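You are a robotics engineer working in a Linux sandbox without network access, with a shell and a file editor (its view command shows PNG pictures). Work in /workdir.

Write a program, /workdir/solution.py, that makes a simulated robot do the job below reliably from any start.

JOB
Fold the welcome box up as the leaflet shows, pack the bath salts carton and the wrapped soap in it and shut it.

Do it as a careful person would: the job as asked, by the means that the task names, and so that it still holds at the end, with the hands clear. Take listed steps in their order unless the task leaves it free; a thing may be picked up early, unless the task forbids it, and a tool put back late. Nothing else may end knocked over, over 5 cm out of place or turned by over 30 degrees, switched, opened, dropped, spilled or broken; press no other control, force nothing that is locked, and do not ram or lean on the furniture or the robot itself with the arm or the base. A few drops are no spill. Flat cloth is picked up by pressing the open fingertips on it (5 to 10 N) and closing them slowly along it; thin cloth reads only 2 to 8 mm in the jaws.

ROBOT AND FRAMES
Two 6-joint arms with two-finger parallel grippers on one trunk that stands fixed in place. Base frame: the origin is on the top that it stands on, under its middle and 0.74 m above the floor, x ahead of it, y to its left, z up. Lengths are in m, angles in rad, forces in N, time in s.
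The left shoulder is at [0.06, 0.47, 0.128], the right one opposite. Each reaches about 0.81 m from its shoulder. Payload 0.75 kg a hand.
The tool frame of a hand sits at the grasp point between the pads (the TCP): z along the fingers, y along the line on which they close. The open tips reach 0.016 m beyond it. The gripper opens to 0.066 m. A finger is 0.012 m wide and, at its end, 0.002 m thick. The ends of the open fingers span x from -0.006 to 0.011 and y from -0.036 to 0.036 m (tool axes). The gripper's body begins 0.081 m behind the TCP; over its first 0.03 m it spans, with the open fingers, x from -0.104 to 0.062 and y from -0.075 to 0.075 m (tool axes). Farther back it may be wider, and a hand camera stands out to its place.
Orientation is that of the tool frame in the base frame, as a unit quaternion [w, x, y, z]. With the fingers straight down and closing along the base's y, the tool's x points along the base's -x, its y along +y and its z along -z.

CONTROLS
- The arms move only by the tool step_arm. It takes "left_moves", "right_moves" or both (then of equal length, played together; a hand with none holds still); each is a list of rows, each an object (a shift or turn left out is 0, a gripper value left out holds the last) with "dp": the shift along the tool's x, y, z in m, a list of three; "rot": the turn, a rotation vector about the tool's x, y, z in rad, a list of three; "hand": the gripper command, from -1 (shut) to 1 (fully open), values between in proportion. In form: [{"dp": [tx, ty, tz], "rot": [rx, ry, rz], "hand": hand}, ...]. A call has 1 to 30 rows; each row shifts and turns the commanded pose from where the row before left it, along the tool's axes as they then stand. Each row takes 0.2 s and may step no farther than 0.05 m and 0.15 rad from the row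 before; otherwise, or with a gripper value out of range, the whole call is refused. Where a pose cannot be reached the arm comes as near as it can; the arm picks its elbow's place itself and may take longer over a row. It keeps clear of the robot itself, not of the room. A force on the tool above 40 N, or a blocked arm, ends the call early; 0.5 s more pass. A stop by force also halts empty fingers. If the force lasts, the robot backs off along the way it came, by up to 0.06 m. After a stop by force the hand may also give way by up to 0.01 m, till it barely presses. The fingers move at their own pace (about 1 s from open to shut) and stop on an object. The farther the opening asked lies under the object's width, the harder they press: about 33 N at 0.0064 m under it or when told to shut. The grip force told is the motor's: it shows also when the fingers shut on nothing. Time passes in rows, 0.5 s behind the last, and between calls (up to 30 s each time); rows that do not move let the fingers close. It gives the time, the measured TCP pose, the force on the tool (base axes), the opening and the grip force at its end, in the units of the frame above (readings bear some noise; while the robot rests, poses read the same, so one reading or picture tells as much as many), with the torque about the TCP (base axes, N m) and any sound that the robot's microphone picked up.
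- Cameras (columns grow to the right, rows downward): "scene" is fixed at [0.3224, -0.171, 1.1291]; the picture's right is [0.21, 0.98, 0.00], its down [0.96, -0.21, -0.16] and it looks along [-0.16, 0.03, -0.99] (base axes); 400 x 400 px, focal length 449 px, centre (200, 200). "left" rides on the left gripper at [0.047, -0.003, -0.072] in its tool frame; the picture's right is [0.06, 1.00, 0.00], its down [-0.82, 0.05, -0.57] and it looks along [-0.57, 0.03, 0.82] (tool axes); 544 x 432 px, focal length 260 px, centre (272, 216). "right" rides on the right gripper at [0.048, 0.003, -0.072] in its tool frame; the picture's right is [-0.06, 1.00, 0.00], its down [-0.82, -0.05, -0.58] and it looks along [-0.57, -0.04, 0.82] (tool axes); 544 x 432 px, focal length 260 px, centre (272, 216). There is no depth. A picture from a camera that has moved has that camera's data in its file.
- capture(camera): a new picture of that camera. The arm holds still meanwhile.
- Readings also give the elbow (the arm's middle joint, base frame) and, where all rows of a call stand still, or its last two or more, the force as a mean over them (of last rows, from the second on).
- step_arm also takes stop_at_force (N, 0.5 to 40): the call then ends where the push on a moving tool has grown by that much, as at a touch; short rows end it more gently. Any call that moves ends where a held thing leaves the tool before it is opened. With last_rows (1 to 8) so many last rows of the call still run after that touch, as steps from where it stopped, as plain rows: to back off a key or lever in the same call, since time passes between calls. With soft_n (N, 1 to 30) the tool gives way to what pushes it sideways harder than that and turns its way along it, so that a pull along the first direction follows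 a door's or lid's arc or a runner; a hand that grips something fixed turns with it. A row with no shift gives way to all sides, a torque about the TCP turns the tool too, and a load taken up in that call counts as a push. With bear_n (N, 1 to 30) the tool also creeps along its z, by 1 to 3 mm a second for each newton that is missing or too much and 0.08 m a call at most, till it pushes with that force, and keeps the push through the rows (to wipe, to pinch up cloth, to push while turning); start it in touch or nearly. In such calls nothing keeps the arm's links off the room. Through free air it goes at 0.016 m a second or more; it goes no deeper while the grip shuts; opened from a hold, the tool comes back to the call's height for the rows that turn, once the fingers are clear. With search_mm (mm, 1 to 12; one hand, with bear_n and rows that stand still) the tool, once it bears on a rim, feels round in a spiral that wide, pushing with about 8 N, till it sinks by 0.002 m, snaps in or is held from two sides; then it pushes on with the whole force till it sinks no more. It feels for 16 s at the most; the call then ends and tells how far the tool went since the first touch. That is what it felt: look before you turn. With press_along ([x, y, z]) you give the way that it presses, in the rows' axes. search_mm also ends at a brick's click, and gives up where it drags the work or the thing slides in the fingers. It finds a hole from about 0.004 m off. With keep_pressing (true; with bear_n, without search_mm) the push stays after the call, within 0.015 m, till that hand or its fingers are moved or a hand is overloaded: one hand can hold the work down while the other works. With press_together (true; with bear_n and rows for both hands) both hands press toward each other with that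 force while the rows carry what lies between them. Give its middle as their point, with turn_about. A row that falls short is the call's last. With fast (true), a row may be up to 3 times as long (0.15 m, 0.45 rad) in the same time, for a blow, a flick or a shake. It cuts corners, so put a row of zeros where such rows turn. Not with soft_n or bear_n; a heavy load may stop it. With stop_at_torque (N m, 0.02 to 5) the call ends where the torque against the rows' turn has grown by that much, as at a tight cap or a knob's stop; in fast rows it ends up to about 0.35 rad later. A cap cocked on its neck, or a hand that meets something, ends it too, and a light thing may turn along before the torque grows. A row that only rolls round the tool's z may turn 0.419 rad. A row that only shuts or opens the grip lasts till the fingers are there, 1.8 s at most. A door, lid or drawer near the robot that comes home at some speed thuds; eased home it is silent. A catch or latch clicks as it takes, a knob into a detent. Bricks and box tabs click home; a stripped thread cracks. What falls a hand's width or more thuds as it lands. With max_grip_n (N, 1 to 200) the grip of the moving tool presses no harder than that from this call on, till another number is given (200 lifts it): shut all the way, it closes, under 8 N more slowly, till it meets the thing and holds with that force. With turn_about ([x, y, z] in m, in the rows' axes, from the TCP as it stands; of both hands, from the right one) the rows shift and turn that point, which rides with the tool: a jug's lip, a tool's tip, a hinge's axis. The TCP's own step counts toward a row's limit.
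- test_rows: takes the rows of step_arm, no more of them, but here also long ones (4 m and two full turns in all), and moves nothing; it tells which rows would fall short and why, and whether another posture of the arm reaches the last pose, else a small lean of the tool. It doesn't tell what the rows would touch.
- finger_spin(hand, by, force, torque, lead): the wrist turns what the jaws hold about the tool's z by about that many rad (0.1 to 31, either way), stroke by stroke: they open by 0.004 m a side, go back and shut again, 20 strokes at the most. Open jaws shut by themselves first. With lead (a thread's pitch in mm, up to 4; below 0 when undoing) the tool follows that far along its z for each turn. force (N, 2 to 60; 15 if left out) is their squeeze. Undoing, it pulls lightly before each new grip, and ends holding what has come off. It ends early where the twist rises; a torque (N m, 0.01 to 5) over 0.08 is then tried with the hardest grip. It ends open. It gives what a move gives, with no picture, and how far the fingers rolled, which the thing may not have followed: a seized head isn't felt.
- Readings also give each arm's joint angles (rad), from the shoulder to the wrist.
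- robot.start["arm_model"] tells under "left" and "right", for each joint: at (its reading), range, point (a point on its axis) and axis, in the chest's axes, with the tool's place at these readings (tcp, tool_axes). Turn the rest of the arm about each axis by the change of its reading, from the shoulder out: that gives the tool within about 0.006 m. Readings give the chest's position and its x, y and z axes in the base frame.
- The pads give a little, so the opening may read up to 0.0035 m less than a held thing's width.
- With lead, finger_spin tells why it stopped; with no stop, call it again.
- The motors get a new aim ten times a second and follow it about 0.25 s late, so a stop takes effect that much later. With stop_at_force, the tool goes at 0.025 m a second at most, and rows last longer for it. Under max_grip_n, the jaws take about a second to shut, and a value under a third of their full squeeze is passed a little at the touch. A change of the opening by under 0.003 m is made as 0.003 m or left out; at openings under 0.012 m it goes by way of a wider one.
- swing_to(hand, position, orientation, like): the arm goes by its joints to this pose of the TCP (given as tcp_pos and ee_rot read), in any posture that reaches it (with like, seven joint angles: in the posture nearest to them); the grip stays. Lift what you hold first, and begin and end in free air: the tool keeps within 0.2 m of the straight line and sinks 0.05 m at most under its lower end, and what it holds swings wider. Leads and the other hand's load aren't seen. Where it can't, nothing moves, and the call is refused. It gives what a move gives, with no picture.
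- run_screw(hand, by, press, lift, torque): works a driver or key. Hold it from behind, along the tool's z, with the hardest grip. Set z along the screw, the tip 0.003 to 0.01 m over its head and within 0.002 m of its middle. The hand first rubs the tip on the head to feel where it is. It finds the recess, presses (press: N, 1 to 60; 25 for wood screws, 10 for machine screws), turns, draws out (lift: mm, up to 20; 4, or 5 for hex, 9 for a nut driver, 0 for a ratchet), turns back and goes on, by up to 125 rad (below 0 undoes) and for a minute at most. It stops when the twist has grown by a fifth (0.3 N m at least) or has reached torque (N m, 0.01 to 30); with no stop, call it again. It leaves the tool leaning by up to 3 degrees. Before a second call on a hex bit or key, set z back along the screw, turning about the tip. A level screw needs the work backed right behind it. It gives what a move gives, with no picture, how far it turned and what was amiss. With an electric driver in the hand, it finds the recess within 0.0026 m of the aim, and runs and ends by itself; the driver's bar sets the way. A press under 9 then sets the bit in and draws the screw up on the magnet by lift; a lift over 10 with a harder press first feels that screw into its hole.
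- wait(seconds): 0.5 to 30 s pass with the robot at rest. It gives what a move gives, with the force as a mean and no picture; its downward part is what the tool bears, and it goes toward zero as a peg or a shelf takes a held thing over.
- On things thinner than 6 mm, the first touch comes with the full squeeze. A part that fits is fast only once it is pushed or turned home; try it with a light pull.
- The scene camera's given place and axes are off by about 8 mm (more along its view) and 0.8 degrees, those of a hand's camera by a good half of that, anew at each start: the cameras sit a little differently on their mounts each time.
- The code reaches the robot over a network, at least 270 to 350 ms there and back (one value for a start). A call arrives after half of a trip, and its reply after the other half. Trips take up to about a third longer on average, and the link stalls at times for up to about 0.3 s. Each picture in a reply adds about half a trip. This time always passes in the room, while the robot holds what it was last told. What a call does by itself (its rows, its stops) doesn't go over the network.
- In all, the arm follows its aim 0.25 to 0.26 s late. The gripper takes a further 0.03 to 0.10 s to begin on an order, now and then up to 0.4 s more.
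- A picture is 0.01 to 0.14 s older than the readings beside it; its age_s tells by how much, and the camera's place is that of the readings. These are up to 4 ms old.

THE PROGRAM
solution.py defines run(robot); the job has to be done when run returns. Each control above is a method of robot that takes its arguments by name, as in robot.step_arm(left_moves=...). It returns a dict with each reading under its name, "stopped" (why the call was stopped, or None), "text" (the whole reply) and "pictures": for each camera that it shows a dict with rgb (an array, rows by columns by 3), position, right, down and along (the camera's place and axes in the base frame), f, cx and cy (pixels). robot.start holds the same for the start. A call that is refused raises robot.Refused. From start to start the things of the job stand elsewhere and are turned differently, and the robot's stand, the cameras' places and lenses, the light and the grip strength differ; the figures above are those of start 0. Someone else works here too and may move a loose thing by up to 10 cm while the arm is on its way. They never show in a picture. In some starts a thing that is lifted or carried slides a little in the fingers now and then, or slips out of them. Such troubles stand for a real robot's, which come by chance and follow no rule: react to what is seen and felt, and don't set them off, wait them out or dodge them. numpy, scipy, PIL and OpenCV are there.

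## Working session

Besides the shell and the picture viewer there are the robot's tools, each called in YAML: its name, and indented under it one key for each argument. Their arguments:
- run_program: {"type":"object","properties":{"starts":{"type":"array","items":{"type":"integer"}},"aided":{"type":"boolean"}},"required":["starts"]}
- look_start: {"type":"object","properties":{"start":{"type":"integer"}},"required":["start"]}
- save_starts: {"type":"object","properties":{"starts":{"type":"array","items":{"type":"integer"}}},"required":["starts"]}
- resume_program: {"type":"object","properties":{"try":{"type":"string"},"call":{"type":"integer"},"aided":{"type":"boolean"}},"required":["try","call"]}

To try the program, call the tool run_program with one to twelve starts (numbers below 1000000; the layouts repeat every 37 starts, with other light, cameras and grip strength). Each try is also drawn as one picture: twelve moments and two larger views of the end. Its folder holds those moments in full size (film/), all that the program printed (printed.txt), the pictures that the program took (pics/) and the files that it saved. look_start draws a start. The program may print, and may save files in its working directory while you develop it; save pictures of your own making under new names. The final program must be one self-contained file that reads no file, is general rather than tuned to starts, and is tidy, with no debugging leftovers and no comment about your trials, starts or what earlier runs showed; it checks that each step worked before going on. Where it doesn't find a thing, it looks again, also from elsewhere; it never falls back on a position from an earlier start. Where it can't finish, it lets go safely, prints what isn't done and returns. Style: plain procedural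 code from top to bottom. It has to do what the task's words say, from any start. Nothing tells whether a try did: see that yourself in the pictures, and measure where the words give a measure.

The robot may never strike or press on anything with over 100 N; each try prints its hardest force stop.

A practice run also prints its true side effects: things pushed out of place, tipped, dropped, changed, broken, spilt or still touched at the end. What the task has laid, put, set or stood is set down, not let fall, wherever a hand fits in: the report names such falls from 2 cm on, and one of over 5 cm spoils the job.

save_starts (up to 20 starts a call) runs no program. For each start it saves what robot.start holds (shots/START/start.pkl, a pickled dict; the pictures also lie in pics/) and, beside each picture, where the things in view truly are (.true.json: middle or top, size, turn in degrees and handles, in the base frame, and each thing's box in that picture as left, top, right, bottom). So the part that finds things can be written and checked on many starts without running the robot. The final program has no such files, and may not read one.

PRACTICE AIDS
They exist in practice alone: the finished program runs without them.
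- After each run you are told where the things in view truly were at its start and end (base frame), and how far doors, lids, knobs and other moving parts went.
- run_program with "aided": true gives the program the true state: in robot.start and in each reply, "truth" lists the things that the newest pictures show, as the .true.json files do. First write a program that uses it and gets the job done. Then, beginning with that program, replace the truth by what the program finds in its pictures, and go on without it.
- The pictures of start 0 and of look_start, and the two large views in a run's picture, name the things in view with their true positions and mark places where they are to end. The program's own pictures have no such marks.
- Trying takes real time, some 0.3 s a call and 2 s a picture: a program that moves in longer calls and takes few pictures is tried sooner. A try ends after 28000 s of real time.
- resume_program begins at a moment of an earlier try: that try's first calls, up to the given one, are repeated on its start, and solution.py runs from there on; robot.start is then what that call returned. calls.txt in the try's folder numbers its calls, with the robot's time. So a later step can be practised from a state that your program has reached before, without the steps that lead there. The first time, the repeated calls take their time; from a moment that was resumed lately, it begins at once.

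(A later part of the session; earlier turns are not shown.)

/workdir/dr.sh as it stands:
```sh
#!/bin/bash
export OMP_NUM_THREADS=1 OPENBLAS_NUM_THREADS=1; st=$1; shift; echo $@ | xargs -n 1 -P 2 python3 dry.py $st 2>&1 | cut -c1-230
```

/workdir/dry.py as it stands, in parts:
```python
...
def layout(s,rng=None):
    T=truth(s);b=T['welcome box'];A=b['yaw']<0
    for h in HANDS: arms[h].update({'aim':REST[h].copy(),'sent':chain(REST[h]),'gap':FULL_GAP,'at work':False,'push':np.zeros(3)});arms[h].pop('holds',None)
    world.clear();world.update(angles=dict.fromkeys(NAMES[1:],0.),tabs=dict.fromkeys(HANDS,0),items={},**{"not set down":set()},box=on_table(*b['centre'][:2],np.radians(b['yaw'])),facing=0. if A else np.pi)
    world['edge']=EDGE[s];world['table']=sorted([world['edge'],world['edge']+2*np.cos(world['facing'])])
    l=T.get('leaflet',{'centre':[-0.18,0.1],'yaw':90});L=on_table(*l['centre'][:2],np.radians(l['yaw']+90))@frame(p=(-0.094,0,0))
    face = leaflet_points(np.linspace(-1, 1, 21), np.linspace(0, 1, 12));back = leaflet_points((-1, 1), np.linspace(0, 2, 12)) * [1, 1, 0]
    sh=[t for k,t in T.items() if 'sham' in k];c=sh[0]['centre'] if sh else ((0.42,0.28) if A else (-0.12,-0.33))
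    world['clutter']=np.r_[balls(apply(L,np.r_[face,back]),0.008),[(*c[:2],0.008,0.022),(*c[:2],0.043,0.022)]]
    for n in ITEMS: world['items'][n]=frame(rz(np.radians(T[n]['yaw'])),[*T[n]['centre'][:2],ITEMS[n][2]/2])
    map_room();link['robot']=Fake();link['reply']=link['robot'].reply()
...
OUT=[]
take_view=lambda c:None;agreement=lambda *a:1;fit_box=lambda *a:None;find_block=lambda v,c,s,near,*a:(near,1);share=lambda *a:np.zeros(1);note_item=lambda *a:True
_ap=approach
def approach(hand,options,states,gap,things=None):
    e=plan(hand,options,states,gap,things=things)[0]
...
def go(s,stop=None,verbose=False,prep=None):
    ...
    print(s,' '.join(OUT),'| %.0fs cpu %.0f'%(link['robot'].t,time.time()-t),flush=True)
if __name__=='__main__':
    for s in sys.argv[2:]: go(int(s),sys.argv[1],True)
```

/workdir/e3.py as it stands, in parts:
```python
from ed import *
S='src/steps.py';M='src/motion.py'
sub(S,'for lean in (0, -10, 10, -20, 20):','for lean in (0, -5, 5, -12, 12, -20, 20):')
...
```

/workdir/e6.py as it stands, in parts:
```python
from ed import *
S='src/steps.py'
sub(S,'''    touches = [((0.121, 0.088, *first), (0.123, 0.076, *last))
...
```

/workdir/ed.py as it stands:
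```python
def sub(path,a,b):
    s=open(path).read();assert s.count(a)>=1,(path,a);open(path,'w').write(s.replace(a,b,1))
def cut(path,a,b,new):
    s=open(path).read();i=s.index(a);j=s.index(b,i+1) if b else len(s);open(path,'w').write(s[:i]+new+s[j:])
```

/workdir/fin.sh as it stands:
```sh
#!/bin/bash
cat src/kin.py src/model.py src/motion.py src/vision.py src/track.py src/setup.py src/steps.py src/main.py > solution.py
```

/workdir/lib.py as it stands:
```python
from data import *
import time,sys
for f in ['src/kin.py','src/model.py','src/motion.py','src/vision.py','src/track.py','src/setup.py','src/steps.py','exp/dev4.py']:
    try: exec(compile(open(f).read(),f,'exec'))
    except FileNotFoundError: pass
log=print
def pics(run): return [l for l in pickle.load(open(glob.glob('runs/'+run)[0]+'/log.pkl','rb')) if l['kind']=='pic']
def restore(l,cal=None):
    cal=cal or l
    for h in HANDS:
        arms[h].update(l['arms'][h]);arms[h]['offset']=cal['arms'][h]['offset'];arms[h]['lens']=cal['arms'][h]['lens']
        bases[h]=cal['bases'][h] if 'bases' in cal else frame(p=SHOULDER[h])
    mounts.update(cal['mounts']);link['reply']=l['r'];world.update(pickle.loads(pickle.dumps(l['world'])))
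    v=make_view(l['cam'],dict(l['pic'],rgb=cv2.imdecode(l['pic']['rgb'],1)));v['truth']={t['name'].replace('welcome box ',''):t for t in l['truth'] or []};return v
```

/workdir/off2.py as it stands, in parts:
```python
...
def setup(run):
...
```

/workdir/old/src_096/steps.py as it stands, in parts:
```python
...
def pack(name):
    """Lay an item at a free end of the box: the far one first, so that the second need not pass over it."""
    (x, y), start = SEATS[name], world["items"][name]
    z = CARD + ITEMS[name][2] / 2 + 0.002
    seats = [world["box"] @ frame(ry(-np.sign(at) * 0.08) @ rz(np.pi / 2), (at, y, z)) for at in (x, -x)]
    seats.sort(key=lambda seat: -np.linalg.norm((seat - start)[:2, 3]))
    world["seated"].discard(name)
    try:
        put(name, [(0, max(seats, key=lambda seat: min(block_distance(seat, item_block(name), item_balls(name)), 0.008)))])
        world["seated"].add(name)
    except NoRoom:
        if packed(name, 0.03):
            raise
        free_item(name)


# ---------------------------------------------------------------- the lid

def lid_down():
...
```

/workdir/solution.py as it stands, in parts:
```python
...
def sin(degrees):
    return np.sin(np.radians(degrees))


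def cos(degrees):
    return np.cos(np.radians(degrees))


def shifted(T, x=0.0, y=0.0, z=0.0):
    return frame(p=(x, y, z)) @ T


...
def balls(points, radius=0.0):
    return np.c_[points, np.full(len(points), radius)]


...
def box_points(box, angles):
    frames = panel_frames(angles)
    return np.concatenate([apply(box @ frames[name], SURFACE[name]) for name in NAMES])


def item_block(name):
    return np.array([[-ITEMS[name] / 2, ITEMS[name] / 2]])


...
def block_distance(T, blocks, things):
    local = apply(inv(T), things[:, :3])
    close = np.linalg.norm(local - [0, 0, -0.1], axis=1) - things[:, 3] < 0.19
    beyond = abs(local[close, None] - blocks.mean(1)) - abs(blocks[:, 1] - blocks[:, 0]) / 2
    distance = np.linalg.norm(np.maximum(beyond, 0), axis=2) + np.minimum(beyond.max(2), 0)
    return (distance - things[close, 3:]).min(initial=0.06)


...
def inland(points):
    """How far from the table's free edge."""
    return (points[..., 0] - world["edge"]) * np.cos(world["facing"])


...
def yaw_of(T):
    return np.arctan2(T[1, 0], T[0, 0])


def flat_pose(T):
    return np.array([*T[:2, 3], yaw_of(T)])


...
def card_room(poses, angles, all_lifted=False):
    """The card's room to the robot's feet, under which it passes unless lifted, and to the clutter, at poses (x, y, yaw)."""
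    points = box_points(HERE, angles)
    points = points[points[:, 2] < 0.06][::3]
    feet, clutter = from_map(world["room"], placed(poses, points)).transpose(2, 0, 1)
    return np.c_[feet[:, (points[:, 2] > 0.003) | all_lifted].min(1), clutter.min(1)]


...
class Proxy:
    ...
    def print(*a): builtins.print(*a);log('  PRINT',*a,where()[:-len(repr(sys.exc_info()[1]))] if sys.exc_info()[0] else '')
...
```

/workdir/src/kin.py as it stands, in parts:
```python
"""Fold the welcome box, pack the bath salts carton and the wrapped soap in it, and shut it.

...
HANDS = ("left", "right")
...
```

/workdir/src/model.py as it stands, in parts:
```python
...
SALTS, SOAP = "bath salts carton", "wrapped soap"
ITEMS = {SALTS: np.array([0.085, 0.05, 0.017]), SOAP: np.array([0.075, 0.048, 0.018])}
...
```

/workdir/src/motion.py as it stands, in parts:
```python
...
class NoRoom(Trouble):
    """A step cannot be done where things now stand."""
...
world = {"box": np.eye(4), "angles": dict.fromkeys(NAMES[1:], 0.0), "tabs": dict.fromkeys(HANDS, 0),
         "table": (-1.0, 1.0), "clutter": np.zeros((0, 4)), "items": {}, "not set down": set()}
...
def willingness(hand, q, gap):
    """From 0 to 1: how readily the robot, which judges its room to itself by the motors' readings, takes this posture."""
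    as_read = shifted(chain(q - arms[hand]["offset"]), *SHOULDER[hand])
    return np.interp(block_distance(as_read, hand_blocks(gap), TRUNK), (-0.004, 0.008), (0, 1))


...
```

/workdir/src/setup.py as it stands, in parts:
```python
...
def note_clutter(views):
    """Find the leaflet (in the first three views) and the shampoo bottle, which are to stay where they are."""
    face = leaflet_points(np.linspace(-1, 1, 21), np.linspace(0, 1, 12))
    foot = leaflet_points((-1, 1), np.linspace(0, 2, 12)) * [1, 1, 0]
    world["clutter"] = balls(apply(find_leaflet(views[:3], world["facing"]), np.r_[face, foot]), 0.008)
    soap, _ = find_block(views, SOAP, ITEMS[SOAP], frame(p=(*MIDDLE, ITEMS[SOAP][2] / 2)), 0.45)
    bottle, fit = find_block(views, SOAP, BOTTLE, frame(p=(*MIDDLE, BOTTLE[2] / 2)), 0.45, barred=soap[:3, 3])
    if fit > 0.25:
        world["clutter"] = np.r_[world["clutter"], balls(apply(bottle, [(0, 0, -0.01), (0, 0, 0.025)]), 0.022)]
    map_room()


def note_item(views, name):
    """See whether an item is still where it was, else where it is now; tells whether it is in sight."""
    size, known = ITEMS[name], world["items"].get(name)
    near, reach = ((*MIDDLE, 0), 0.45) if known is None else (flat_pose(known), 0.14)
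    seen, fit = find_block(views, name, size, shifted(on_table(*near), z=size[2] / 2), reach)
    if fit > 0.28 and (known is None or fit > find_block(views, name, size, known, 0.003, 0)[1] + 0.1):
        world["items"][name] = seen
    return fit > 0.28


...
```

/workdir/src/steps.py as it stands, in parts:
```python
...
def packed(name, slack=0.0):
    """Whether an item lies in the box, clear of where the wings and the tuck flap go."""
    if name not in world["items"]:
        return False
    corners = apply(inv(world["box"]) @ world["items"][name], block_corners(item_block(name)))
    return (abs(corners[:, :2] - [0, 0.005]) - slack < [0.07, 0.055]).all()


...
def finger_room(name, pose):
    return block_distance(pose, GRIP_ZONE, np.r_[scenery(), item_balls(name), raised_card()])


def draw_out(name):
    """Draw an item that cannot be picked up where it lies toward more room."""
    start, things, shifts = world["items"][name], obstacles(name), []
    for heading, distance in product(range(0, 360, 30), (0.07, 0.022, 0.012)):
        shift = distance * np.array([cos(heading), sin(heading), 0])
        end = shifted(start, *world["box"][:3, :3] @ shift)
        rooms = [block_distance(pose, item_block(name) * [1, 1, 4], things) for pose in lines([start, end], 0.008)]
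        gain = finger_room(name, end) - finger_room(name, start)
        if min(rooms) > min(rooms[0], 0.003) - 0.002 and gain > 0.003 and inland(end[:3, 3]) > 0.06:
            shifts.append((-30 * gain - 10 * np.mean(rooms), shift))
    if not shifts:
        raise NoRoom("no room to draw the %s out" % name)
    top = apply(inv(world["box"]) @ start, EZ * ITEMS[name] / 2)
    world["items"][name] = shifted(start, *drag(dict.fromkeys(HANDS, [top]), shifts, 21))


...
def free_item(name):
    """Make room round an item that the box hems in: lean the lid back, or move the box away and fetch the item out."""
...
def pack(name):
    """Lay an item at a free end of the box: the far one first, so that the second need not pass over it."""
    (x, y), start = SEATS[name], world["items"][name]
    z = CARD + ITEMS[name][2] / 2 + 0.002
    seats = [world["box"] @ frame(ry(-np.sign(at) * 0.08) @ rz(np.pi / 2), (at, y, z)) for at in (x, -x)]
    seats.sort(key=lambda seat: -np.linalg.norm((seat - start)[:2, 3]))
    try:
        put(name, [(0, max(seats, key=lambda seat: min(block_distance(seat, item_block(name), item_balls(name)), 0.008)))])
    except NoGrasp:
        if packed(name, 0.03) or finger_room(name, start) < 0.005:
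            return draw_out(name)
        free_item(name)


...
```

```bash
cd /workdir && grep "items" runs/097_start0/log.txt | head -3 | cut -c1-120; python3 - <<'E'
from ed import *
sub('src/motion.py','(-0.004, 0.008), (0, 1))','(-0.016, -0.004, 0.008), (0, 0.15, 1))')
E
for s in 35 12 4 23; do echo == $s; sed -n '/DROP/,$p' runs/097_start$s/log.txt | grep -E "DROP|items  ?b|#[0-9]" | sed -E 's/^[0-9]+ +//;s/items +b/b/;s/ t=.*//;s/(bath salts carton|wrapped soap)$//;s/bath salts carton/B/;s/wrapped soap/W/' | awk '/^#/{printf " > %s %s",$2,$3;next} $0!=p{printf "\n%s",$0;p=$0}' | head -12 | cut -c1-190; echo; done
```

```text
448    items  b(-296,65,9,89)~(-294,65,90) w(-288,242,9,100)~(-288,240,105)
475    items  b(-257,141,9,89) w(-288,243,9,100)~(-288,241,105)
490    items  b(-257,140,9,89)~(-257,139,90) w(-288,242,9,100)~(-288,240,105)
== 35

DROP B [-57. -10. 103.] > B found
b(-54,-9,11,91) w(-261,125,9,6)~(-259,128,6) > B packed
b(-54,-10,11,91)~(-56,-8,92) w(-261,124,9,6)~(-259,128,6) > B packed
b(-54,-9,11,90)~(-57,-8,90) w(-329,132,9,4)~(-327,136,4) > B packed
b(-55,-10,11,91)~(-59,-9,89) w(-349,138,9,3)~(-347,142,3) > B packed
b(-55,-8,11,90)~(-60,-8,87) w(-358,147,9,1)~(-356,150,1) > W packed
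b(-54,-9,11,90)~(-61,-8,87) w(-380,147,9,1)~(-379,151,1) > W packed
b(-55,-10,11,90)~(-61,-8,87) w(-222,-2,9,92)~(-220,0,90)
DROP W [-70. -21. 102.] > W found
b(-54,-10,11,90)~(-61,-8,87) w(-0,-6,11,85) > W packed
b(-54,-10,11,90)~(-61,-8,87) w(-0,-6,11,85)~(-2,-7,88) > W found

== 12

DROP B [-65. -35. 102.] > B found
b(-42,-12,11,92) w(-161,242,9,144)~(-161,245,146) > B packed
b(-42,-12,11,92)~(-44,-10,89) w(-161,242,9,144)~(-161,245,146) > B found
b(-42,-11,11,92) w(-173,235,9,148)~(-173,238,151) > B packed
b(-41,-11,11,92)~(-44,-12,88) w(-173,235,9,148)~(-173,238,151) > B found
b(-41,-12,11,92) w(-186,226,9,153)~(-185,229,156) > B packed
b(-41,-12,11,92)~(-43,-12,90) w(-186,226,9,153)~(-185,229,156) > B found
b(-41,-11,11,91) w(-196,216,9,157)~(-196,219,160) > B packed
b(-41,-11,11,91)~(-43,-11,90) w(-196,217,9,157)~(-196,219,160) > B found
b(-40,-11,11,92) w(-209,204,9,163)~(-209,207,165) > W packed
b(-40,-11,11,91)~(-44,-11,91) w(-208,205,9,162)~(-208,208,165)

== 4

DROP B [ 29. -14.  87.] > B found
b(30,-5,11,90) w(-169,285,9,29)~(-165,289,28) > B packed
b(30,-5,11,90)~(33,-5,87) w(-170,285,9,29)~(-165,289,28) > W packed
b(-32,8,11,90)~(-31,10,88) w(-160,296,9,27)~(-155,300,26)
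DROP W [-52. -17. 102.] > W found
b(-32,8,11,90)~(-31,10,88) w(-50,-8,28,90) > items apart
b(-32,8,11,90)~(-31,10,88) w(-50,-9,28,90)~(-75,2,86) > B found
b(-32,8,11,90) w(-50,-9,28,90)~(-75,2,86) > B found > B found
b(-32,8,11,90) w(-50,-8,28,90)~(-75,2,86) > items apart
b(-32,8,11,90)~(-32,8,89) w(-50,-8,28,90)~(-75,2,86) > B found
b(-32,8,11,90) w(-49,-9,28,90)~(-50,-9,90) > W packed

== 23

DROP B [-75. -23. 102.] > B found
b(-28,-13,11,90) w(-209,277,9,163)~(-206,281,171) > B packed
b(-28,-13,11,90)~(-30,-12,90) w(-209,277,9,163)~(-206,281,170) > W packed
b(28,6,11,87)~(28,10,90) w(-209,285,9,162)~(-206,289,170)
DROP W [-99. -19. 102.] > W found
b(28,6,11,87)~(28,10,90) w(-105,-8,24,90) > W packed
b(28,6,11,87)~(28,10,90) w(-105,-8,24,90)~(-346,446,157) > W found
b(28,6,11,87)~(28,10,90) w(-105,-8,24,90) > W packed
b(28,6,11,87)~(28,10,90) w(-105,-8,24,90)~(-351,447,152)
b(28,6,11,87)old~(28,10,90) w(-105,-8,24,90)old~(-351,447,152)
```

```bash
cd /workdir && grep -H "left the tool" runs/*/printed.txt | grep -v "side wall\|wing\|lid" | sed -E 's/runs\///;s/\/printed.txt//;s/: the held.*//' | cut -c1-100; ls runs | grep -cE "^0(6[7-9]|[7-9][0-9])"; grep -H "missed the [bw]" runs/*/printed.txt | sed -E 's/runs\///;s/\/printed.txt//' | cut -c1-60 | grep -v "^09[0156]"
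```

```text
067_start70:back wall up: stopped in row 1 (right hand)
069_start121:wrapped soap packed: stopped in row 8 (left hand)
069_start128:front wall up: stopped in row 21 (right hand)
074_start179:wrapped soap packed: stopped in row 6 (left hand)
079_start206:wrapped soap packed: stopped in row 8 (left hand)
081_start229:front wall up: stopped in row 6 (right hand)
082_start229:bath salts carton packed: stopped in row 10 (right hand)
082_start235:wrapped soap packed: stopped in row 5 (right hand)
082_start243:wrapped soap packed: stopped in row 9 (left hand)
083_start261:bath salts carton packed: stopped in row 5 (left hand)
083_start277:bath salts carton packed: stopped in row 14 (left hand)
083_start277:bath salts carton packed: stopped in row 7 (left hand)
089_start297:bath salts carton packed: stopped in row 28 (left hand)
089_start298:front wall up: stopped in row 11 (left hand)
097_start35:wrapped soap packed: stopped in row 5 (right hand)
186
068_start93:front wall up: the right hand missed the wrapped
074_start165:wrapped soap packed: the right hand missed the 
079_start181:bath salts carton packed: the left hand missed 
079_start209:bath salts carton packed: the left hand missed 
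079_start224:wrapped soap packed: the left hand missed the w
082_start243:bath salts carton packed: the left hand missed 
082_start252:wrapped soap packed: the left hand missed the w
082_start259:bath salts carton packed: the right hand missed
088_start288:bath salts carton packed: the left hand missed 
088_start292:front wall up: the left hand missed the wrapped
089_start299:front wall up: the left hand missed the bath sa
089_start306:bath salts carton packed: the left hand missed 
092_start314:front wall up: the left hand missed the wrapped
092_start331:bath salts carton packed: the left hand missed 
097_start0:bath salts carton packed: the right hand missed t
```

```bash
cd /workdir && python3 - <<'E'
from ed import *
p='src/steps.py'
sub(p,'''        if packed(name, 0.03) or finger_room(name, start) < 0.005:
            return draw_out(name)
        free_item(name)
''','''        if packed(name, 0.03):
            raise
        if finger_room(name, start) < 0.005:
            draw_out(name)
        else:
            free_item(name)
''')
sub(p,'''    if not shifts:
        raise NoRoom("no room to draw''','''    if not shifts or packed(name, 0.03) and all(map(latched, HANDS)):
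        raise NoRoom("no room to draw''')
sub(p,'(0.07, 0.022, 0.012)','(0.07, 0.03)')
p='src/setup.py'
sub(p,'''    if fit > 0.25:
        world["clutter"] =''','''    world["bottle"] = bottle[:3, 3] if fit > 0.25 else None
    if fit > 0.25:
        world["clutter"] =''')
sub(p,'z=size[2] / 2), reach)\n','z=size[2] / 2), reach, barred=bottle)\n')
sub(p,'''    size, known = ITEMS[name], world["items"].get(name)
''','''    size, known, bottle = ITEMS[name], world["items"].get(name), world["bottle"] if name == SOAP else None
''')
sub('dry.py','items={},','items={},bottle=None,')
sub('dry.py',"_ap=approach\n","""_tr=travel;_sw=swing;_bn=bottleneck;TS=[]
def bottleneck(r): b=_bn(r);TS.append((b,r.min()>=min(0.035,r[0]-0.003,r[-1]-0.003)));return b
def travel(*a,**k):
    TS.clear();_tr(*a,**k);old=next((i for i,t in enumerate(TS) if t[1]),None);new=int(np.argmax([min(t[0],1)-0.0003*i for i,t in enumerate(TS)]))
    if old is not None and old!=new and (TS[old][0]<0.02 or new>2): OUT.append('<%d:%.0f>%d:%.0f>'%(old,TS[old][0]*1e3,new,min(TS[new][0]*1e3,60)))
_ap=approach
""")
E
(time ./dr.sh x $(seq 0 36)) 2>&1 | sort -n | sed -E 's/\[[^]]*\]//g;s/\([^)]*\)//g' | cut -c1-170 | head -50
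```

```text
0 RF RF FB C SF fe be fe be S S P P w w T q q L | 1054s cpu 13
real	8m18.998s
sys	0m23.112s
user	15m52.859s
1 RF RF RF RF FB FB C SF fe be fe be S S P P w w T q q L | 1211s cpu 27
2 RF RF RF RF FB FB C SF fe be fe be S S P P w w T q q L | 1302s cpu 27
3 RF RF RF RF FB FB C SF fe be fe be S S P P w w T q q L | 1225s cpu 32
4 RF RF RF FB C SF fe be fe be S S P P w w T q q L | 1090s cpu 19
5 RF RF RF RF FB FB C SF fe be fe be S S P P w w T q q L | 1302s cpu 30
6 RF RF RF FB FB C SF fe be fe be S S P P w w T q q L | 1235s cpu 25
7 RF RF RF RF FB C SF fe be fe be S S P P w w T q q L | 1106s cpu 28
8 RF RF RF RF FB FB C SF fe be fe be S S P P w w T q q L | 1308s cpu 23
9 RF RF RF RF FB C SF fe be fe be S S P P w w T q q L | 1111s cpu 29
10 RF RF RF RF FB FB C SF fe be fe be S S P P w w T q q L | 1213s cpu 31
11 RF RF RF RF FB FB C SF fe be fe be S S P P w w T q q L | 1242s cpu 29
12 RF RF RF FB C SF fe be fe be S S P P w w T q q L | 1098s cpu 20
13 RF RF RF RF FB C SF fe be fe be S S P P w w T q q L | 1113s cpu 22
14 RF RF RF RF FB FB C SF fe be fe be S S P P w w T q q L | 1265s cpu 29
15 RF RF FB C SF fe be fe be S S P P w w T q q L | 1054s cpu 17
16 RF RF RF FB C SF fe be fe be S S P P w w T q q L | 1082s cpu 16
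17 RF RF RF RF FB C SF fe be fe be S S P P w w T q q L | 1117s cpu 27
18 RF RF RF RF FB FB C SF fe be fe be S S P P w w T q q L | 1291s cpu 30
19 RF RF RF RF FB C SF fe be fe be S S P P w w T q q L | 1106s cpu 30
20 RF RF RF FB FB C SF fe be fe be S S P P w w T q q L | 1186s cpu 24
21 RF RF RF RF FB FB C SF fe be fe be S S P P w w T q q L | 1224s cpu 33
22 RF RF RF FB FB C SF fe be fe be S S P P w w T q q L | 1181s cpu 22
23 RF RF RF FB C SF fe be fe be S S P P w w T q q L | 1077s cpu 20
24 RF RF RF RF FB FB C SF fe be fe be S S P P w w T q q L | 1284s cpu 30
25 RF RF RF RF FB FB C SF fe be fe be S S P P w w T q q L | 1245s cpu 24
26 RF RF RF RF FB FB C SF fe be fe be S S P P w w T q q L | 1277s cpu 28
27 RF RF RF RF FB FB C SF fe be fe be S S P P w w T q q L | 1309s cpu 26
28 RF RF RF RF FB FB C SF fe be fe be S S P P w w T q q L | 1284s cpu 33
29 RF RF RF RF FB FB C SF fe be fe be S S P P w w T q q L | 1295s cpu 31
30 RF RF RF RF FB FB C SF fe be fe be S S P P w w T q q L | 1253s cpu 28
31 RF RF RF RF FB FB C SF fe be fe be S S P P w w T q q L | 1306s cpu 31
32 RF RF RF RF FB FB C SF fe be fe be S S P P w w T q q L | 1232s cpu 30
33 RF RF RF RF FB FB C SF fe be fe be S S P P w w T q q L | 1224s cpu 29
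34 RF RF FB C SF fe be fe be S S P P w w T q q L | 1038s cpu 16
35 RF RF RF FB FB C SF fe be fe be S S P P P P w w T q q L | 1279s cpu 29
36 RF RF RF RF FB FB C SF fe be fe be S S P P w w T q q L | 1274s cpu 27
```

```bash
cd /workdir && ./fin.sh && awk 'length>128{print FILENAME": "FNR": "length}' solution.py; python3 - <<'E'
import ast,re
s=open('solution.py').read();t=ast.parse(s)
names=[n.name for n in t.body if isinstance(n,(ast.FunctionDef,ast.ClassDef))]+[x.id for n in t.body if isinstance(n,ast.Assign) for g in n.targets for x in ast.walk(g) if isinstance(x,ast.Name)]
print('unused',[n for n in names if len(re.findall(r'\b'+n+r'\b',s))<2],'dups',[n for n in set(names) if names.count(n)>1])
E
python3 -m pyflakes solution.py 2>&1 | head -5; python3 -c "import solution"; wc -l solution.py; md5sum solution.py; cp solution.py old/solution_098.py; cp -r src old/src_098
cat > db.py <<'E'
import sys
A=sys.argv[1:];src=open('dry.py').read();exec(src[:src.index("if __name__")])
for s in range(int(A[0]),74,2):
    rng=np.random.default_rng(s)
    def prep():
        for k in range(50):
            a,d=rng.uniform(0,360),rng.uniform(0.05,0.1);B=shifted(world['box'],d*cos(a),d*sin(a));P=box_points(B,world['angles'])
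            if card_room(flat_pose(B)[None],world['angles'])[0,1]>0.005 and inland(B[:3,3])>0.05 and all(block_distance(p,item_block(n),balls(P))>0.003 for n,p in world['items'].items()): world['box']=B;break
        OUT.append('@%.0f,%.0f,%.0f'%(*world['box'][:2,3]*100,np.degrees(yaw_of(world['box']))))
    go(s%37,'SF',False,prep)
E
export OMP_NUM_THREADS=1 OPENBLAS_NUM_THREADS=1; nohup nice -n 19 sh -c 'python3 db.py 0 > v/db0.txt 2>&1; python3 db.py 1 > v/db1.txt 2>&1' >/dev/null 2>&1 &
```

```text
unused ['run'] dups []
python3.13: No module named pyflakes
2166 solution.py
49c80bc281a71f5970b1bc013078553b  solution.py
```

run_program:
  starts: [332,334,335,336,337,338,340,342,345,348,351,368]

```text
start 332: the program ran to its end; ended at 1525 s after 965 calls; force stops 0; side effects: none; picture: runs/098_start332/film.png
truly, at the start (base frame, m): welcome box middle [0.095, -0.209, 0.001], turned -73.0 degrees; bath salts carton middle [0.349, 0.031, 0.009], turned -178.0 degrees; welcome box inside top [0.099, -0.208, 0.002], turned -73.0 degrees; wrapped soap middle [0.305, 0.173, 0.009], turned -46.0 degrees; welcome box left lid wing middle [0.228, -0.065, 0.001], turned to 0.0 degrees (shut 90.0, open 0.0); welcome box tuck flap middle [0.332, -0.136, 0.001], turned to -0.0 degrees (shut 90.0, open 0.0); welcome box lid middle [0.256, -0.16, 0.001], turned to -0.0 degrees (shut 90.0, open 0.0); leaflet middle [0.504, -0.237, 0.133], turned -94.0 degrees; guest shampoo miniature middle [0.44, 0.25, 0.028], turned 171.0 degrees; welcome box left back ear middle [0.143, -0.081, 0.001], turned to 0.0 degrees (shut 90.0, open 0.0); welcome box right lid wing middle [0.286, -0.253, 0.001], turned to 0.0 degrees (shut 90.0, open 0.0);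 welcome box right back ear middle [0.206, -0.288, 0.001], turned to 0.0 degrees (shut 90.0, open 0.0); welcome box right inner wall middle [0.147, -0.377, 0.001], turned to 0.0 degrees (shut 90.0, open 0.0); welcome box back wall middle [0.176, -0.184, 0.001], turned to -0.0 degrees (shut 90.0, open 0.0); welcome box right wall top middle [0.138, -0.348, 0.001], turned to 0.0 degrees (shut 90.0, open 0.0); welcome box right outer wall middle [0.129, -0.318, 0.001], turned to -0.0 degrees (shut 90.0, open 0.0)
truly, at the end (base frame, m): welcome box middle [0.185, -0.003, 0.001], turned -90.0 degrees; welcome box right wall top middle [0.184, -0.087, 0.058], turned to 88.3 degrees (shut 90.0, open 0.0); welcome box left wall top middle [0.185, 0.081, 0.058], turned to 88.2 degrees (shut 90.0, open 0.0); welcome box right outer wall middle [0.184, -0.089, 0.03], turned to 89.5 degrees (shut 90.0, open 0.0); welcome box left outer wall middle [0.185, 0.083, 0.03], turned to 89.6 degrees (shut 90.0, open 0.0); welcome box right lid wing middle [0.183, -0.077, 0.035], turned to 99.3 degrees (shut 90.0, open 0.0); welcome box right inner wall middle [0.184, -0.084, 0.03], turned to 91.5 degrees (shut 90.0, open 0.0); welcome box left lid wing middle [0.184, 0.071, 0.035], turned to 99.1 degrees (shut 90.0, open 0.0); welcome box left inner wall middle [0.185, 0.078, 0.03], turned to 91.7 degrees (shut 90.0, open 0.0); leaflet middle [0.504, -0.237, 0.133], turned -94.0 degrees; guest shampoo miniature middle [0.44, 0.25, 0.028], turned 171.0 degrees; welcome box lid middle [0.185, -0.003, 0.056], turned to 91.0 degrees (shut 90.0, open 0.0); welcome box back wall middle [0.24, -0.003, 0.03], turned to 91.1 degrees (shut 90.0, open 0.0); welcome box front wall middle [0.128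, -0.003, 0.029], turned to 89.3 degrees (shut 90.0, open 0.0)
truly, parts that move: welcome box left lid wing turns from 90 (shut) to 0 (open) degrees: 0 at the start, -3.3 to 172 on the way, 99.1 at the end; welcome box tuck flap turns from 90 (shut) to 0 (open) degrees: -0 at the start, -8.9 to 120 on the way, 88.5 at the end; welcome box lid turns from 90 (shut) to 0 (open) degrees: -0 at the start, -23 to 91 on the way, 91 at the end; welcome box left back ear turns from 90 (shut) to 0 (open) degrees: 0 at the start, -0.1 to 146.9 on the way, 89.5 at the end; welcome box right lid wing turns from 90 (shut) to 0 (open) degrees: 0 at the start, 0 to 172 on the way, 99.3 at the end; welcome box right back ear turns from 90 (shut) to 0 (open) degrees: 0 at the start, -1 to 152.4 on the way, 89.5 at the end; welcome box right inner wall turns from 90 (shut) to 0 (open) degrees: 0 at the start, -6.8 to 109 on the way, 91.5 at the end; welcome box back wall turns from 90 (shut) to 0 (open) degrees: -0 at the start, -0.1 to 141.4 on the way, 91.1 at the end
side wall+: no room for the right hand
The box is folded, packed and shut.

start 334: the program ran to its end; ended at 1448 s after 909 calls; force stops 0; side effects: none; picture: runs/098_start334/film.png
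truly, at the start (base frame, m): welcome box middle [0.113, -0.15, 0.001], turned -110.0 degrees; bath salts carton middle [0.101, 0.134, 0.009], turned 103.0 degrees; welcome box inside top [0.117, -0.151, 0.002], turned -110.0 degrees; wrapped soap middle [0.412, 0.095, 0.009], turned -36.0 degrees; welcome box left lid wing middle [0.306, -0.114, 0.001], turned to 0.0 degrees (shut 90.0, open 0.0); welcome box left back ear middle [0.228, -0.076, 0.001], turned to 0.0 degrees (shut 90.0, open 0.0); welcome box left inner wall middle [0.172, 0.016, 0.001], turned to 0.0 degrees (shut 90.0, open 0.0); welcome box left wall top middle [0.162, -0.013, 0.001], turned to 0.0 degrees (shut 90.0, open 0.0); welcome box lid middle [0.271, -0.206, 0.001], turned to -0.0 degrees (shut 90.0, open 0.0); welcome box left outer wall middle [0.152, -0.042, 0.001], turned to -0.0 degrees (shut 90.0, open 0.0); guest shampoo miniature middle [0.44, 0.25, 0.028], turned 171.0 degrees; welcome box tuck flap middle [0.346, -0.233, 0.001], turned to -0.0 degrees (shut 90.0, open 0.0); leaflet middle [0.524, -0.191, 0.133], turned -85.0 degrees; welcome box back wall middle [0.193, -0.178, 0.001], turned to -0.0 degrees (shut 90.0, open 0.0); welcome box right lid wing middle [0.239, -0.3, 0.001], turned to 0.0 degrees (shut 90.0, open 0.0); welcome box right back ear middle [0.155, -0.279, 0.001], turned to 0.0 degrees (shut 90.0, open 0.0)
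truly, at the end (base frame, m): welcome box middle [0.186, -0.012, 0.001], turned -93.0 degrees; welcome box right wall top middle [0.181, -0.095, 0.058], turned to 88.1 degrees (shut 90.0, open 0.0); welcome box left wall top middle [0.191, 0.072, 0.058], turned to 88.5 degrees (shut 90.0, open 0.0); welcome box right outer wall middle [0.181, -0.098, 0.03], turned to 89.5 degrees (shut 90.0, open 0.0); welcome box right lid wing middle [0.18, -0.086, 0.035], turned to 98.7 degrees (shut 90.0, open 0.0); welcome box right inner wall middle [0.181, -0.093, 0.03], turned to 91.6 degrees (shut 90.0, open 0.0); welcome box left outer wall middle [0.191, 0.074, 0.03], turned to 89.6 degrees (shut 90.0, open 0.0); welcome box left lid wing middle [0.189, 0.062, 0.035], turned to 99.4 degrees (shut 90.0, open 0.0); welcome box left inner wall middle [0.19, 0.069, 0.03], turned to 91.4 degrees (shut 90.0, open 0.0); guest shampoo miniature middle [0.44, 0.25, 0.028], turned 171.0 degrees; welcome box lid middle [0.186, -0.012, 0.056], turned to 91.0 degrees (shut 90.0, open 0.0); leaflet middle [0.524, -0.191, 0.133], turned -85.0 degrees; welcome box back wall middle [0.241, -0.015, 0.03], turned to 91.1 degrees (shut 90.0, open 0.0); welcome box front wall middle [0.129, -0.009, 0.029], turned to 89.3 degrees (shut 90.0, open 0.0)
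truly, parts that move: welcome box left lid wing turns from 90 (shut) to 0 (open) degrees: 0 at the start, -2.6 to 172 on the way, 99.4 at the end; welcome box left back ear turns from 90 (shut) to 0 (open) degrees: 0 at the start, 0 to 146.4 on the way, 89.5 at the end; welcome box left inner wall turns from 90 (shut) to 0 (open) degrees: 0 at the start, -0.1 to 107.7 on the way, 91.4 at the end; welcome box left wall top turns from 90 (shut) to 0 (open) degrees: 0 at the start, -0.1 to 103.2 on the way, 88.5 at the end; welcome box lid turns from 90 (shut) to 0 (open) degrees: -0 at the start, -23.5 to 91 on the way, 91 at the end; welcome box left outer wall turns from 90 (shut) to 0 (open) degrees: -0 at the start, -0.1 to 90.4 on the way, 89.6 at the end; welcome box tuck flap turns from 90 (shut) to 0 (open) degrees: -0 at the start, -0.4 to 119.7 on the way, 88.6 at the end; welcome box back wall turns from 90 (shut) to 0 (open) degrees: -0 at the start, -0.6 to 141.8 on the way, 91.1 at the end
bath salts carton packed: stopped in row 7 (left hand): the held thing left the tool; the commanded pose is now the measured one
The box is folded, packed and shut.

start 335: the program ran to its end; ended at 1401 s after 889 calls; force stops 0; side effects: none; picture: runs/098_start335/film.png
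truly, at the start (base frame, m): welcome box middle [0.056, -0.204, 0.001], turned -58.0 degrees; bath salts carton middle [0.2, 0.104, 0.009], turned 129.0 degrees; welcome box inside top [0.059, -0.202, 0.002], turned -58.0 degrees; wrapped soap middle [0.361, 0.076, 0.009], turned 6.0 degrees; welcome box right inner wall middle [0.149, -0.353, 0.001], turned to 0.0 degrees (shut 90.0, open 0.0); guest shampoo miniature middle [0.44, 0.25, 0.028], turned 171.0 degrees; leaflet middle [0.495, -0.205, 0.133], turned -102.0 degrees; welcome box right wall top middle [0.133, -0.327, 0.001], turned to 0.0 degrees (shut 90.0, open 0.0); welcome box right back ear middle [0.184, -0.252, 0.001], turned to 0.0 degrees (shut 90.0, open 0.0); welcome box right lid wing middle [0.252, -0.198, 0.001], turned to 0.0 degrees (shut 90.0, open 0.0); welcome box right outer wall middle [0.117, -0.301, 0.001], turned to -0.0 degrees (shut 90.0, open 0.0); welcome box right front ear middle [0.043, -0.34, 0.001], turned to -0.0 degrees (shut 90.0, open 0.0); welcome box back wall middle [0.128, -0.159, 0.001], turned to -0.0 degrees (shut 90.0, open 0.0); welcome box lid middle [0.198, -0.115, 0.001], turned to -0.0 degrees (shut 90.0, open 0.0); welcome box tuck flap middle [0.266, -0.073, 0.001], turned to -0.0 degrees (shut 90.0, open 0.0); welcome box front wall middle [-0.015, -0.249, 0.001], turned to 0.0 degrees (shut 90.0, open 0.0)
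truly, at the end (base frame, m): welcome box right wall top middle [0.181, -0.093, 0.058], turned to 88.0 degrees (shut 90.0, open 0.0); welcome box left wall top middle [0.198, 0.073, 0.058], turned to 87.7 degrees (shut 90.0, open 0.0); welcome box right outer wall middle [0.181, -0.096, 0.03], turned to 89.5 degrees (shut 90.0, open 0.0); welcome box right lid wing middle [0.181, -0.084, 0.035], turned to 97.0 degrees (shut 90.0, open 0.0); welcome box right inner wall middle [0.182, -0.091, 0.03], turned to 91.5 degrees (shut 90.0, open 0.0); welcome box left outer wall middle [0.199, 0.076, 0.03], turned to 89.6 degrees (shut 90.0, open 0.0); welcome box left lid wing middle [0.196, 0.064, 0.035], turned to 98.5 degrees (shut 90.0, open 0.0); welcome box left inner wall middle [0.198, 0.071, 0.03], turned to 92.2 degrees (shut 90.0, open 0.0); leaflet middle [0.495, -0.205, 0.133], turned -102.0 degrees; guest shampoo miniature middle [0.44, 0.25, 0.028], turned 171.0 degrees; welcome box lid middle [0.19, -0.01, 0.056], turned to 90.8 degrees (shut 90.0, open 0.0); welcome box back wall middle [0.245, -0.016, 0.03], turned to 91.3 degrees (shut 90.0, open 0.0); welcome box front wall middle [0.134, -0.004, 0.029], turned to 89.1 degrees (shut 90.0, open 0.0)
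truly, parts that move: welcome box right inner wall turns from 90 (shut) to 0 (open) degrees: 0 at the start, -7.6 to 106.5 on the way, 91.5 at the end; welcome box right wall top turns from 90 (shut) to 0 (open) degrees: 0 at the start, -8.3 to 101.8 on the way, 88 at the end; welcome box right back ear turns from 90 (shut) to 0 (open) degrees: 0 at the start, -0.4 to 146.6 on the way, 89.5 at the end; welcome box right lid wing turns from 90 (shut) to 0 (open) degrees: 0 at the start, 0 to 169.3 on the way, 97 at the end; welcome box right outer wall turns from 90 (shut) to 0 (open) degrees: -0 at the start, -19.7 to 90.5 on the way, 89.5 at the end; welcome box right front ear turns from 90 (shut) to 0 (open) degrees: -0 at the start, -31.1 to 145.1 on the way, 89.5 at the end; welcome box back wall turns from 90 (shut) to 0 (open) degrees: -0 at the start, -0.5 to 140.8 on the way, 91.3 at the end; welcome box lid turns from 90 (shut) to 0 (open) degrees: -0 at the start, -24.6 to 90.9 on the way, 90.8 at the end
The box is folded, packed and shut.

start 336: the program ran to its end; ended at 1401 s after 850 calls; force stops 0; side effects: none; picture: runs/098_start336/film.png
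truly, at the start (base frame, m): welcome box middle [0.038, -0.194, 0.001], turned -115.0 degrees; bath salts carton middle [0.212, 0.24, 0.009], turned -174.0 degrees; welcome box inside top [0.042, -0.196, 0.002], turned -115.0 degrees; wrapped soap middle [0.324, 0.088, 0.009], turned 144.0 degrees; guest shampoo miniature middle [0.44, 0.25, 0.028], turned 171.0 degrees; leaflet middle [0.499, -0.213, 0.133], turned -85.0 degrees; welcome box tuck flap middle [0.263, -0.3, 0.001], turned to -0.0 degrees (shut 90.0, open 0.0); welcome box lid middle [0.19, -0.266, 0.001], turned to -0.0 degrees (shut 90.0, open 0.0); welcome box left lid wing middle [0.234, -0.177, 0.001], turned to 0.0 degrees (shut 90.0, open 0.0); welcome box left inner wall middle [0.113, -0.035, 0.001], turned to 0.0 degrees (shut 90.0, open 0.0); welcome box left back ear middle [0.159, -0.132, 0.001], turned to 0.0 degrees (shut 90.0, open 0.0); welcome box right lid wing middle [0.15, -0.356, 0.001], turned to 0.0 degrees (shut 90.0, open 0.0); welcome box left wall top middle [0.1, -0.063, 0.001], turned to 0.0 degrees (shut 90.0, open 0.0); welcome box left outer wall middle [0.087, -0.091, 0.001], turned to -0.0 degrees (shut 90.0, open 0.0); welcome box back wall middle [0.115, -0.23, 0.001], turned to -0.0 degrees (shut 90.0, open 0.0); welcome box right back ear middle [0.067, -0.327, 0.001], turned to 0.0 degrees (shut 90.0, open 0.0)
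truly, at the end (base frame, m): welcome box right wall top middle [0.182, -0.092, 0.058], turned to 88.4 degrees (shut 90.0, open 0.0); welcome box left wall top middle [0.197, 0.075, 0.058], turned to 88.2 degrees (shut 90.0, open 0.0); welcome box right outer wall middle [0.182, -0.094, 0.03], turned to 89.5 degrees (shut 90.0, open 0.0); welcome box right lid wing middle [0.182, -0.083, 0.035], turned to 96.8 degrees (shut 90.0, open 0.0); welcome box right inner wall middle [0.183, -0.089, 0.03], turned to 91.0 degrees (shut 90.0, open 0.0); welcome box left outer wall middle [0.197, 0.077, 0.03], turned to 89.6 degrees (shut 90.0, open 0.0); welcome box left lid wing middle [0.195, 0.066, 0.035], turned to 97.9 degrees (shut 90.0, open 0.0); welcome box left inner wall middle [0.197, 0.073, 0.03], turned to 91.8 degrees (shut 90.0, open 0.0); leaflet middle [0.499, -0.213, 0.133], turned -85.0 degrees; guest shampoo miniature middle [0.44, 0.25, 0.028], turned 171.0 degrees; welcome box lid middle [0.19, -0.008, 0.056], turned to 90.9 degrees (shut 90.0, open 0.0); welcome box back wall middle [0.245, -0.013, 0.03], turned to 91.2 degrees (shut 90.0, open 0.0); welcome box front wall middle [0.134, -0.003, 0.029], turned to 89.2 degrees (shut 90.0, open 0.0)
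truly, parts that move: welcome box tuck flap turns from 90 (shut) to 0 (open) degrees: -0 at the start, -3.8 to 119.8 on the way, 88.7 at the end; welcome box lid turns from 90 (shut) to 0 (open) degrees: -0 at the start, -26.6 to 90.9 on the way, 90.9 at the end; welcome box left lid wing turns from 90 (shut) to 0 (open) degrees: 0 at the start, -5.6 to 169.6 on the way, 97.9 at the end; welcome box left inner wall turns from 90 (shut) to 0 (open) degrees: 0 at the start, -0.1 to 109.1 on the way, 91.8 at the end; welcome box left back ear turns from 90 (shut) to 0 (open) degrees: 0 at the start, 0 to 145.2 on the way, 89.5 at the end; welcome box right lid wing turns from 90 (shut) to 0 (open) degrees: 0 at the start, -0.1 to 172 on the way, 96.8 at the end; welcome box left wall top turns from 90 (shut) to 0 (open) degrees: 0 at the start, -0.1 to 103.4 on the way, 88.2 at the end; welcome box left outer wall turns from 90 (shut) to 0 (open) degrees: -0 at the start, -0 to 90.4 on the way, 89.6 at the end
The box is folded, packed and shut.

start 337: the program ran to its end; ended at 1191 s after 745 calls; force stops 0; side effects: none; picture: runs/098_start337/film.png
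truly, at the start (base frame, m): welcome box middle [0.295, 0.079, 0.001], turned 103.0 degrees; bath salts carton middle [0.171, -0.272, 0.009], turned 99.0 degrees; welcome box inside top [0.291, 0.078, 0.002], turned 103.0 degrees; wrapped soap middle [0.032, -0.105, 0.009], turned 119.0 degrees; welcome box front wall middle [0.377, 0.098, 0.001], turned to 0.0 degrees (shut 90.0, open 0.0); welcome box left front ear middle [0.401, -0.007, 0.001], turned to -0.0 degrees (shut 90.0, open 0.0); welcome box right front ear middle [0.352, 0.203, 0.001], turned to -0.0 degrees (shut 90.0, open 0.0); welcome box left outer wall middle [0.321, -0.032, 0.001], turned to -0.0 degrees (shut 90.0, open 0.0); welcome box right outer wall middle [0.269, 0.191, 0.001], turned to -0.0 degrees (shut 90.0, open 0.0); welcome box back wall middle [0.213, 0.06, 0.001], turned to -0.0 degrees (shut 90.0, open 0.0); welcome box left wall top middle [0.328, -0.062, 0.001], turned to 0.0 degrees (shut 90.0, open 0.0); welcome box right wall top middle [0.262, 0.221, 0.001], turned to 0.0 degrees (shut 90.0, open 0.0); welcome box left back ear middle [0.239, -0.045, 0.001], turned to 0.0 degrees (shut 90.0, open 0.0); welcome box right back ear middle [0.19, 0.166, 0.001], turned to 0.0 degrees (shut 90.0, open 0.0); welcome box left inner wall middle [0.335, -0.092, 0.001], turned to 0.0 degrees (shut 90.0, open 0.0); welcome box right inner wall middle [0.255, 0.25, 0.001], turned to 0.0 degrees (shut 90.0, open 0.0)
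truly, at the end (base frame, m): welcome box left wall top middle [0.258, -0.092, 0.058], turned to 88.8 degrees (shut 90.0, open 0.0); welcome box right wall top middle [0.266, 0.075, 0.058], turned to 88.0 degrees (shut 90.0, open 0.0); welcome box left outer wall middle [0.258, -0.094, 0.03], turned to 89.5 degrees (shut 90.0, open 0.0); welcome box left lid wing middle [0.259, -0.082, 0.035], turned to 98.9 degrees (shut 90.0, open 0.0); welcome box left inner wall middle [0.258, -0.089, 0.03], turned to 90.5 degrees (shut 90.0, open 0.0); welcome box right outer wall middle [0.266, 0.078, 0.03], turned to 89.6 degrees (shut 90.0, open 0.0); welcome box right lid wing middle [0.266, 0.066, 0.035], turned to 99.5 degrees (shut 90.0, open 0.0); welcome box right inner wall middle [0.266, 0.073, 0.03], turned to 91.9 degrees (shut 90.0, open 0.0); welcome box lid middle [0.262, -0.008, 0.056], turned to 91.1 degrees (shut 90.0, open 0.0); welcome box back wall middle [0.206, -0.006, 0.03], turned to 91.0 degrees (shut 90.0, open 0.0); welcome box front wall middle [0.318, -0.011, 0.029], turned to 89.4 degrees (shut 90.0, open 0.0); guest shampoo miniature middle [-0.09, -0.3, 0.028], turned -9.0 degrees
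truly, parts that move: welcome box front wall turns from 90 (shut) to 0 (open) degrees: 0 at the start, -31.8 to 153.2 on the way, 89.4 at the end; welcome box left front ear turns from 90 (shut) to 0 (open) degrees: -0 at the start, -27.5 to 146.4 on the way, 89.5 at the end; welcome box right front ear turns from 90 (shut) to 0 (open) degrees: -0 at the start, -27.5 to 147.6 on the way, 89.5 at the end; welcome box left outer wall turns from 90 (shut) to 0 (open) degrees: -0 at the start, -0.1 to 90.5 on the way, 89.5 at the end; welcome box right outer wall turns from 90 (shut) to 0 (open) degrees: -0 at the start, -2.8 to 90.4 on the way, 89.6 at the end; welcome box back wall turns from 90 (shut) to 0 (open) degrees: -0 at the start, -0.1 to 143.2 on the way, 91 at the end; welcome box left wall top turns from 90 (shut) to 0 (open) degrees: 0 at the start, 0 to 102.3 on the way, 88.8 at the end; welcome box right wall top turns from 90 (shut) to 0 (open) degrees: 0 at the start, 0 to 101.1 on the way, 88 at the end
The box is folded, packed and shut.

start 338: the program ran to its end; ended at 1350 s after 833 calls; force stops 0; side effects: none; picture: runs/098_start338/film.png
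truly, at the start (base frame, m): welcome box middle [0.076, -0.2, 0.001], turned -105.0 degrees; bath salts carton middle [0.246, 0.149, 0.009], turned -151.0 degrees; welcome box inside top [0.08, -0.201, 0.002], turned -105.0 degrees; wrapped soap middle [0.343, 0.001, 0.009], turned -108.0 degrees; welcome box left lid wing middle [0.265, -0.149, 0.001], turned to 0.0 degrees (shut 90.0, open 0.0); welcome box left back ear middle [0.184, -0.118, 0.001], turned to 0.0 degrees (shut 90.0, open 0.0); welcome box left inner wall middle [0.122, -0.031, 0.001], turned to 0.0 degrees (shut 90.0, open 0.0); welcome box left wall top middle [0.114, -0.06, 0.001], turned to 0.0 degrees (shut 90.0, open 0.0); welcome box left outer wall middle [0.106, -0.09, 0.001], turned to -0.0 degrees (shut 90.0, open 0.0); leaflet middle [0.529, -0.168, 0.133], turned -90.0 degrees; welcome box lid middle [0.238, -0.244, 0.001], turned to -0.0 degrees (shut 90.0, open 0.0); welcome box back wall middle [0.158, -0.222, 0.001], turned to -0.0 degrees (shut 90.0, open 0.0); welcome box tuck flap middle [0.315, -0.265, 0.001], turned to -0.0 degrees (shut 90.0, open 0.0); welcome box left front ear middle [0.024, -0.074, 0.001], turned to -0.0 degrees (shut 90.0, open 0.0); welcome box right lid wing middle [0.214, -0.34, 0.001], turned to 0.0 degrees (shut 90.0, open 0.0); guest shampoo miniature middle [0.44, 0.25, 0.028], turned 171.0 degrees
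truly, at the end (base frame, m): welcome box middle [0.187, -0.003, 0.001], turned -92.0 degrees; welcome box right wall top middle [0.184, -0.087, 0.058], turned to 87.9 degrees (shut 90.0, open 0.0); welcome box left wall top middle [0.19, 0.081, 0.058], turned to 89.0 degrees (shut 90.0, open 0.0); welcome box right outer wall middle [0.184, -0.089, 0.03], turned to 89.5 degrees (shut 90.0, open 0.0); welcome box right lid wing middle [0.184, -0.078, 0.035], turned to 97.6 degrees (shut 90.0, open 0.0); welcome box right inner wall middle [0.184, -0.084, 0.03], turned to 91.6 degrees (shut 90.0, open 0.0); welcome box left outer wall middle [0.19, 0.083, 0.03], turned to 89.6 degrees (shut 90.0, open 0.0); welcome box left lid wing middle [0.189, 0.071, 0.035], turned to 98.5 degrees (shut 90.0, open 0.0); welcome box left inner wall middle [0.19, 0.078, 0.03], turned to 90.9 degrees (shut 90.0, open 0.0); guest shampoo miniature middle [0.44, 0.25, 0.028], turned 171.0 degrees; welcome box lid middle [0.187, -0.003, 0.056], turned to 91.1 degrees (shut 90.0, open 0.0); welcome box back wall middle [0.243, -0.005, 0.03], turned to 91.0 degrees (shut 90.0, open 0.0); leaflet middle [0.529, -0.168, 0.133], turned -90.0 degrees; welcome box front wall middle [0.131, -0.001, 0.029], turned to 89.4 degrees (shut 90.0, open 0.0)
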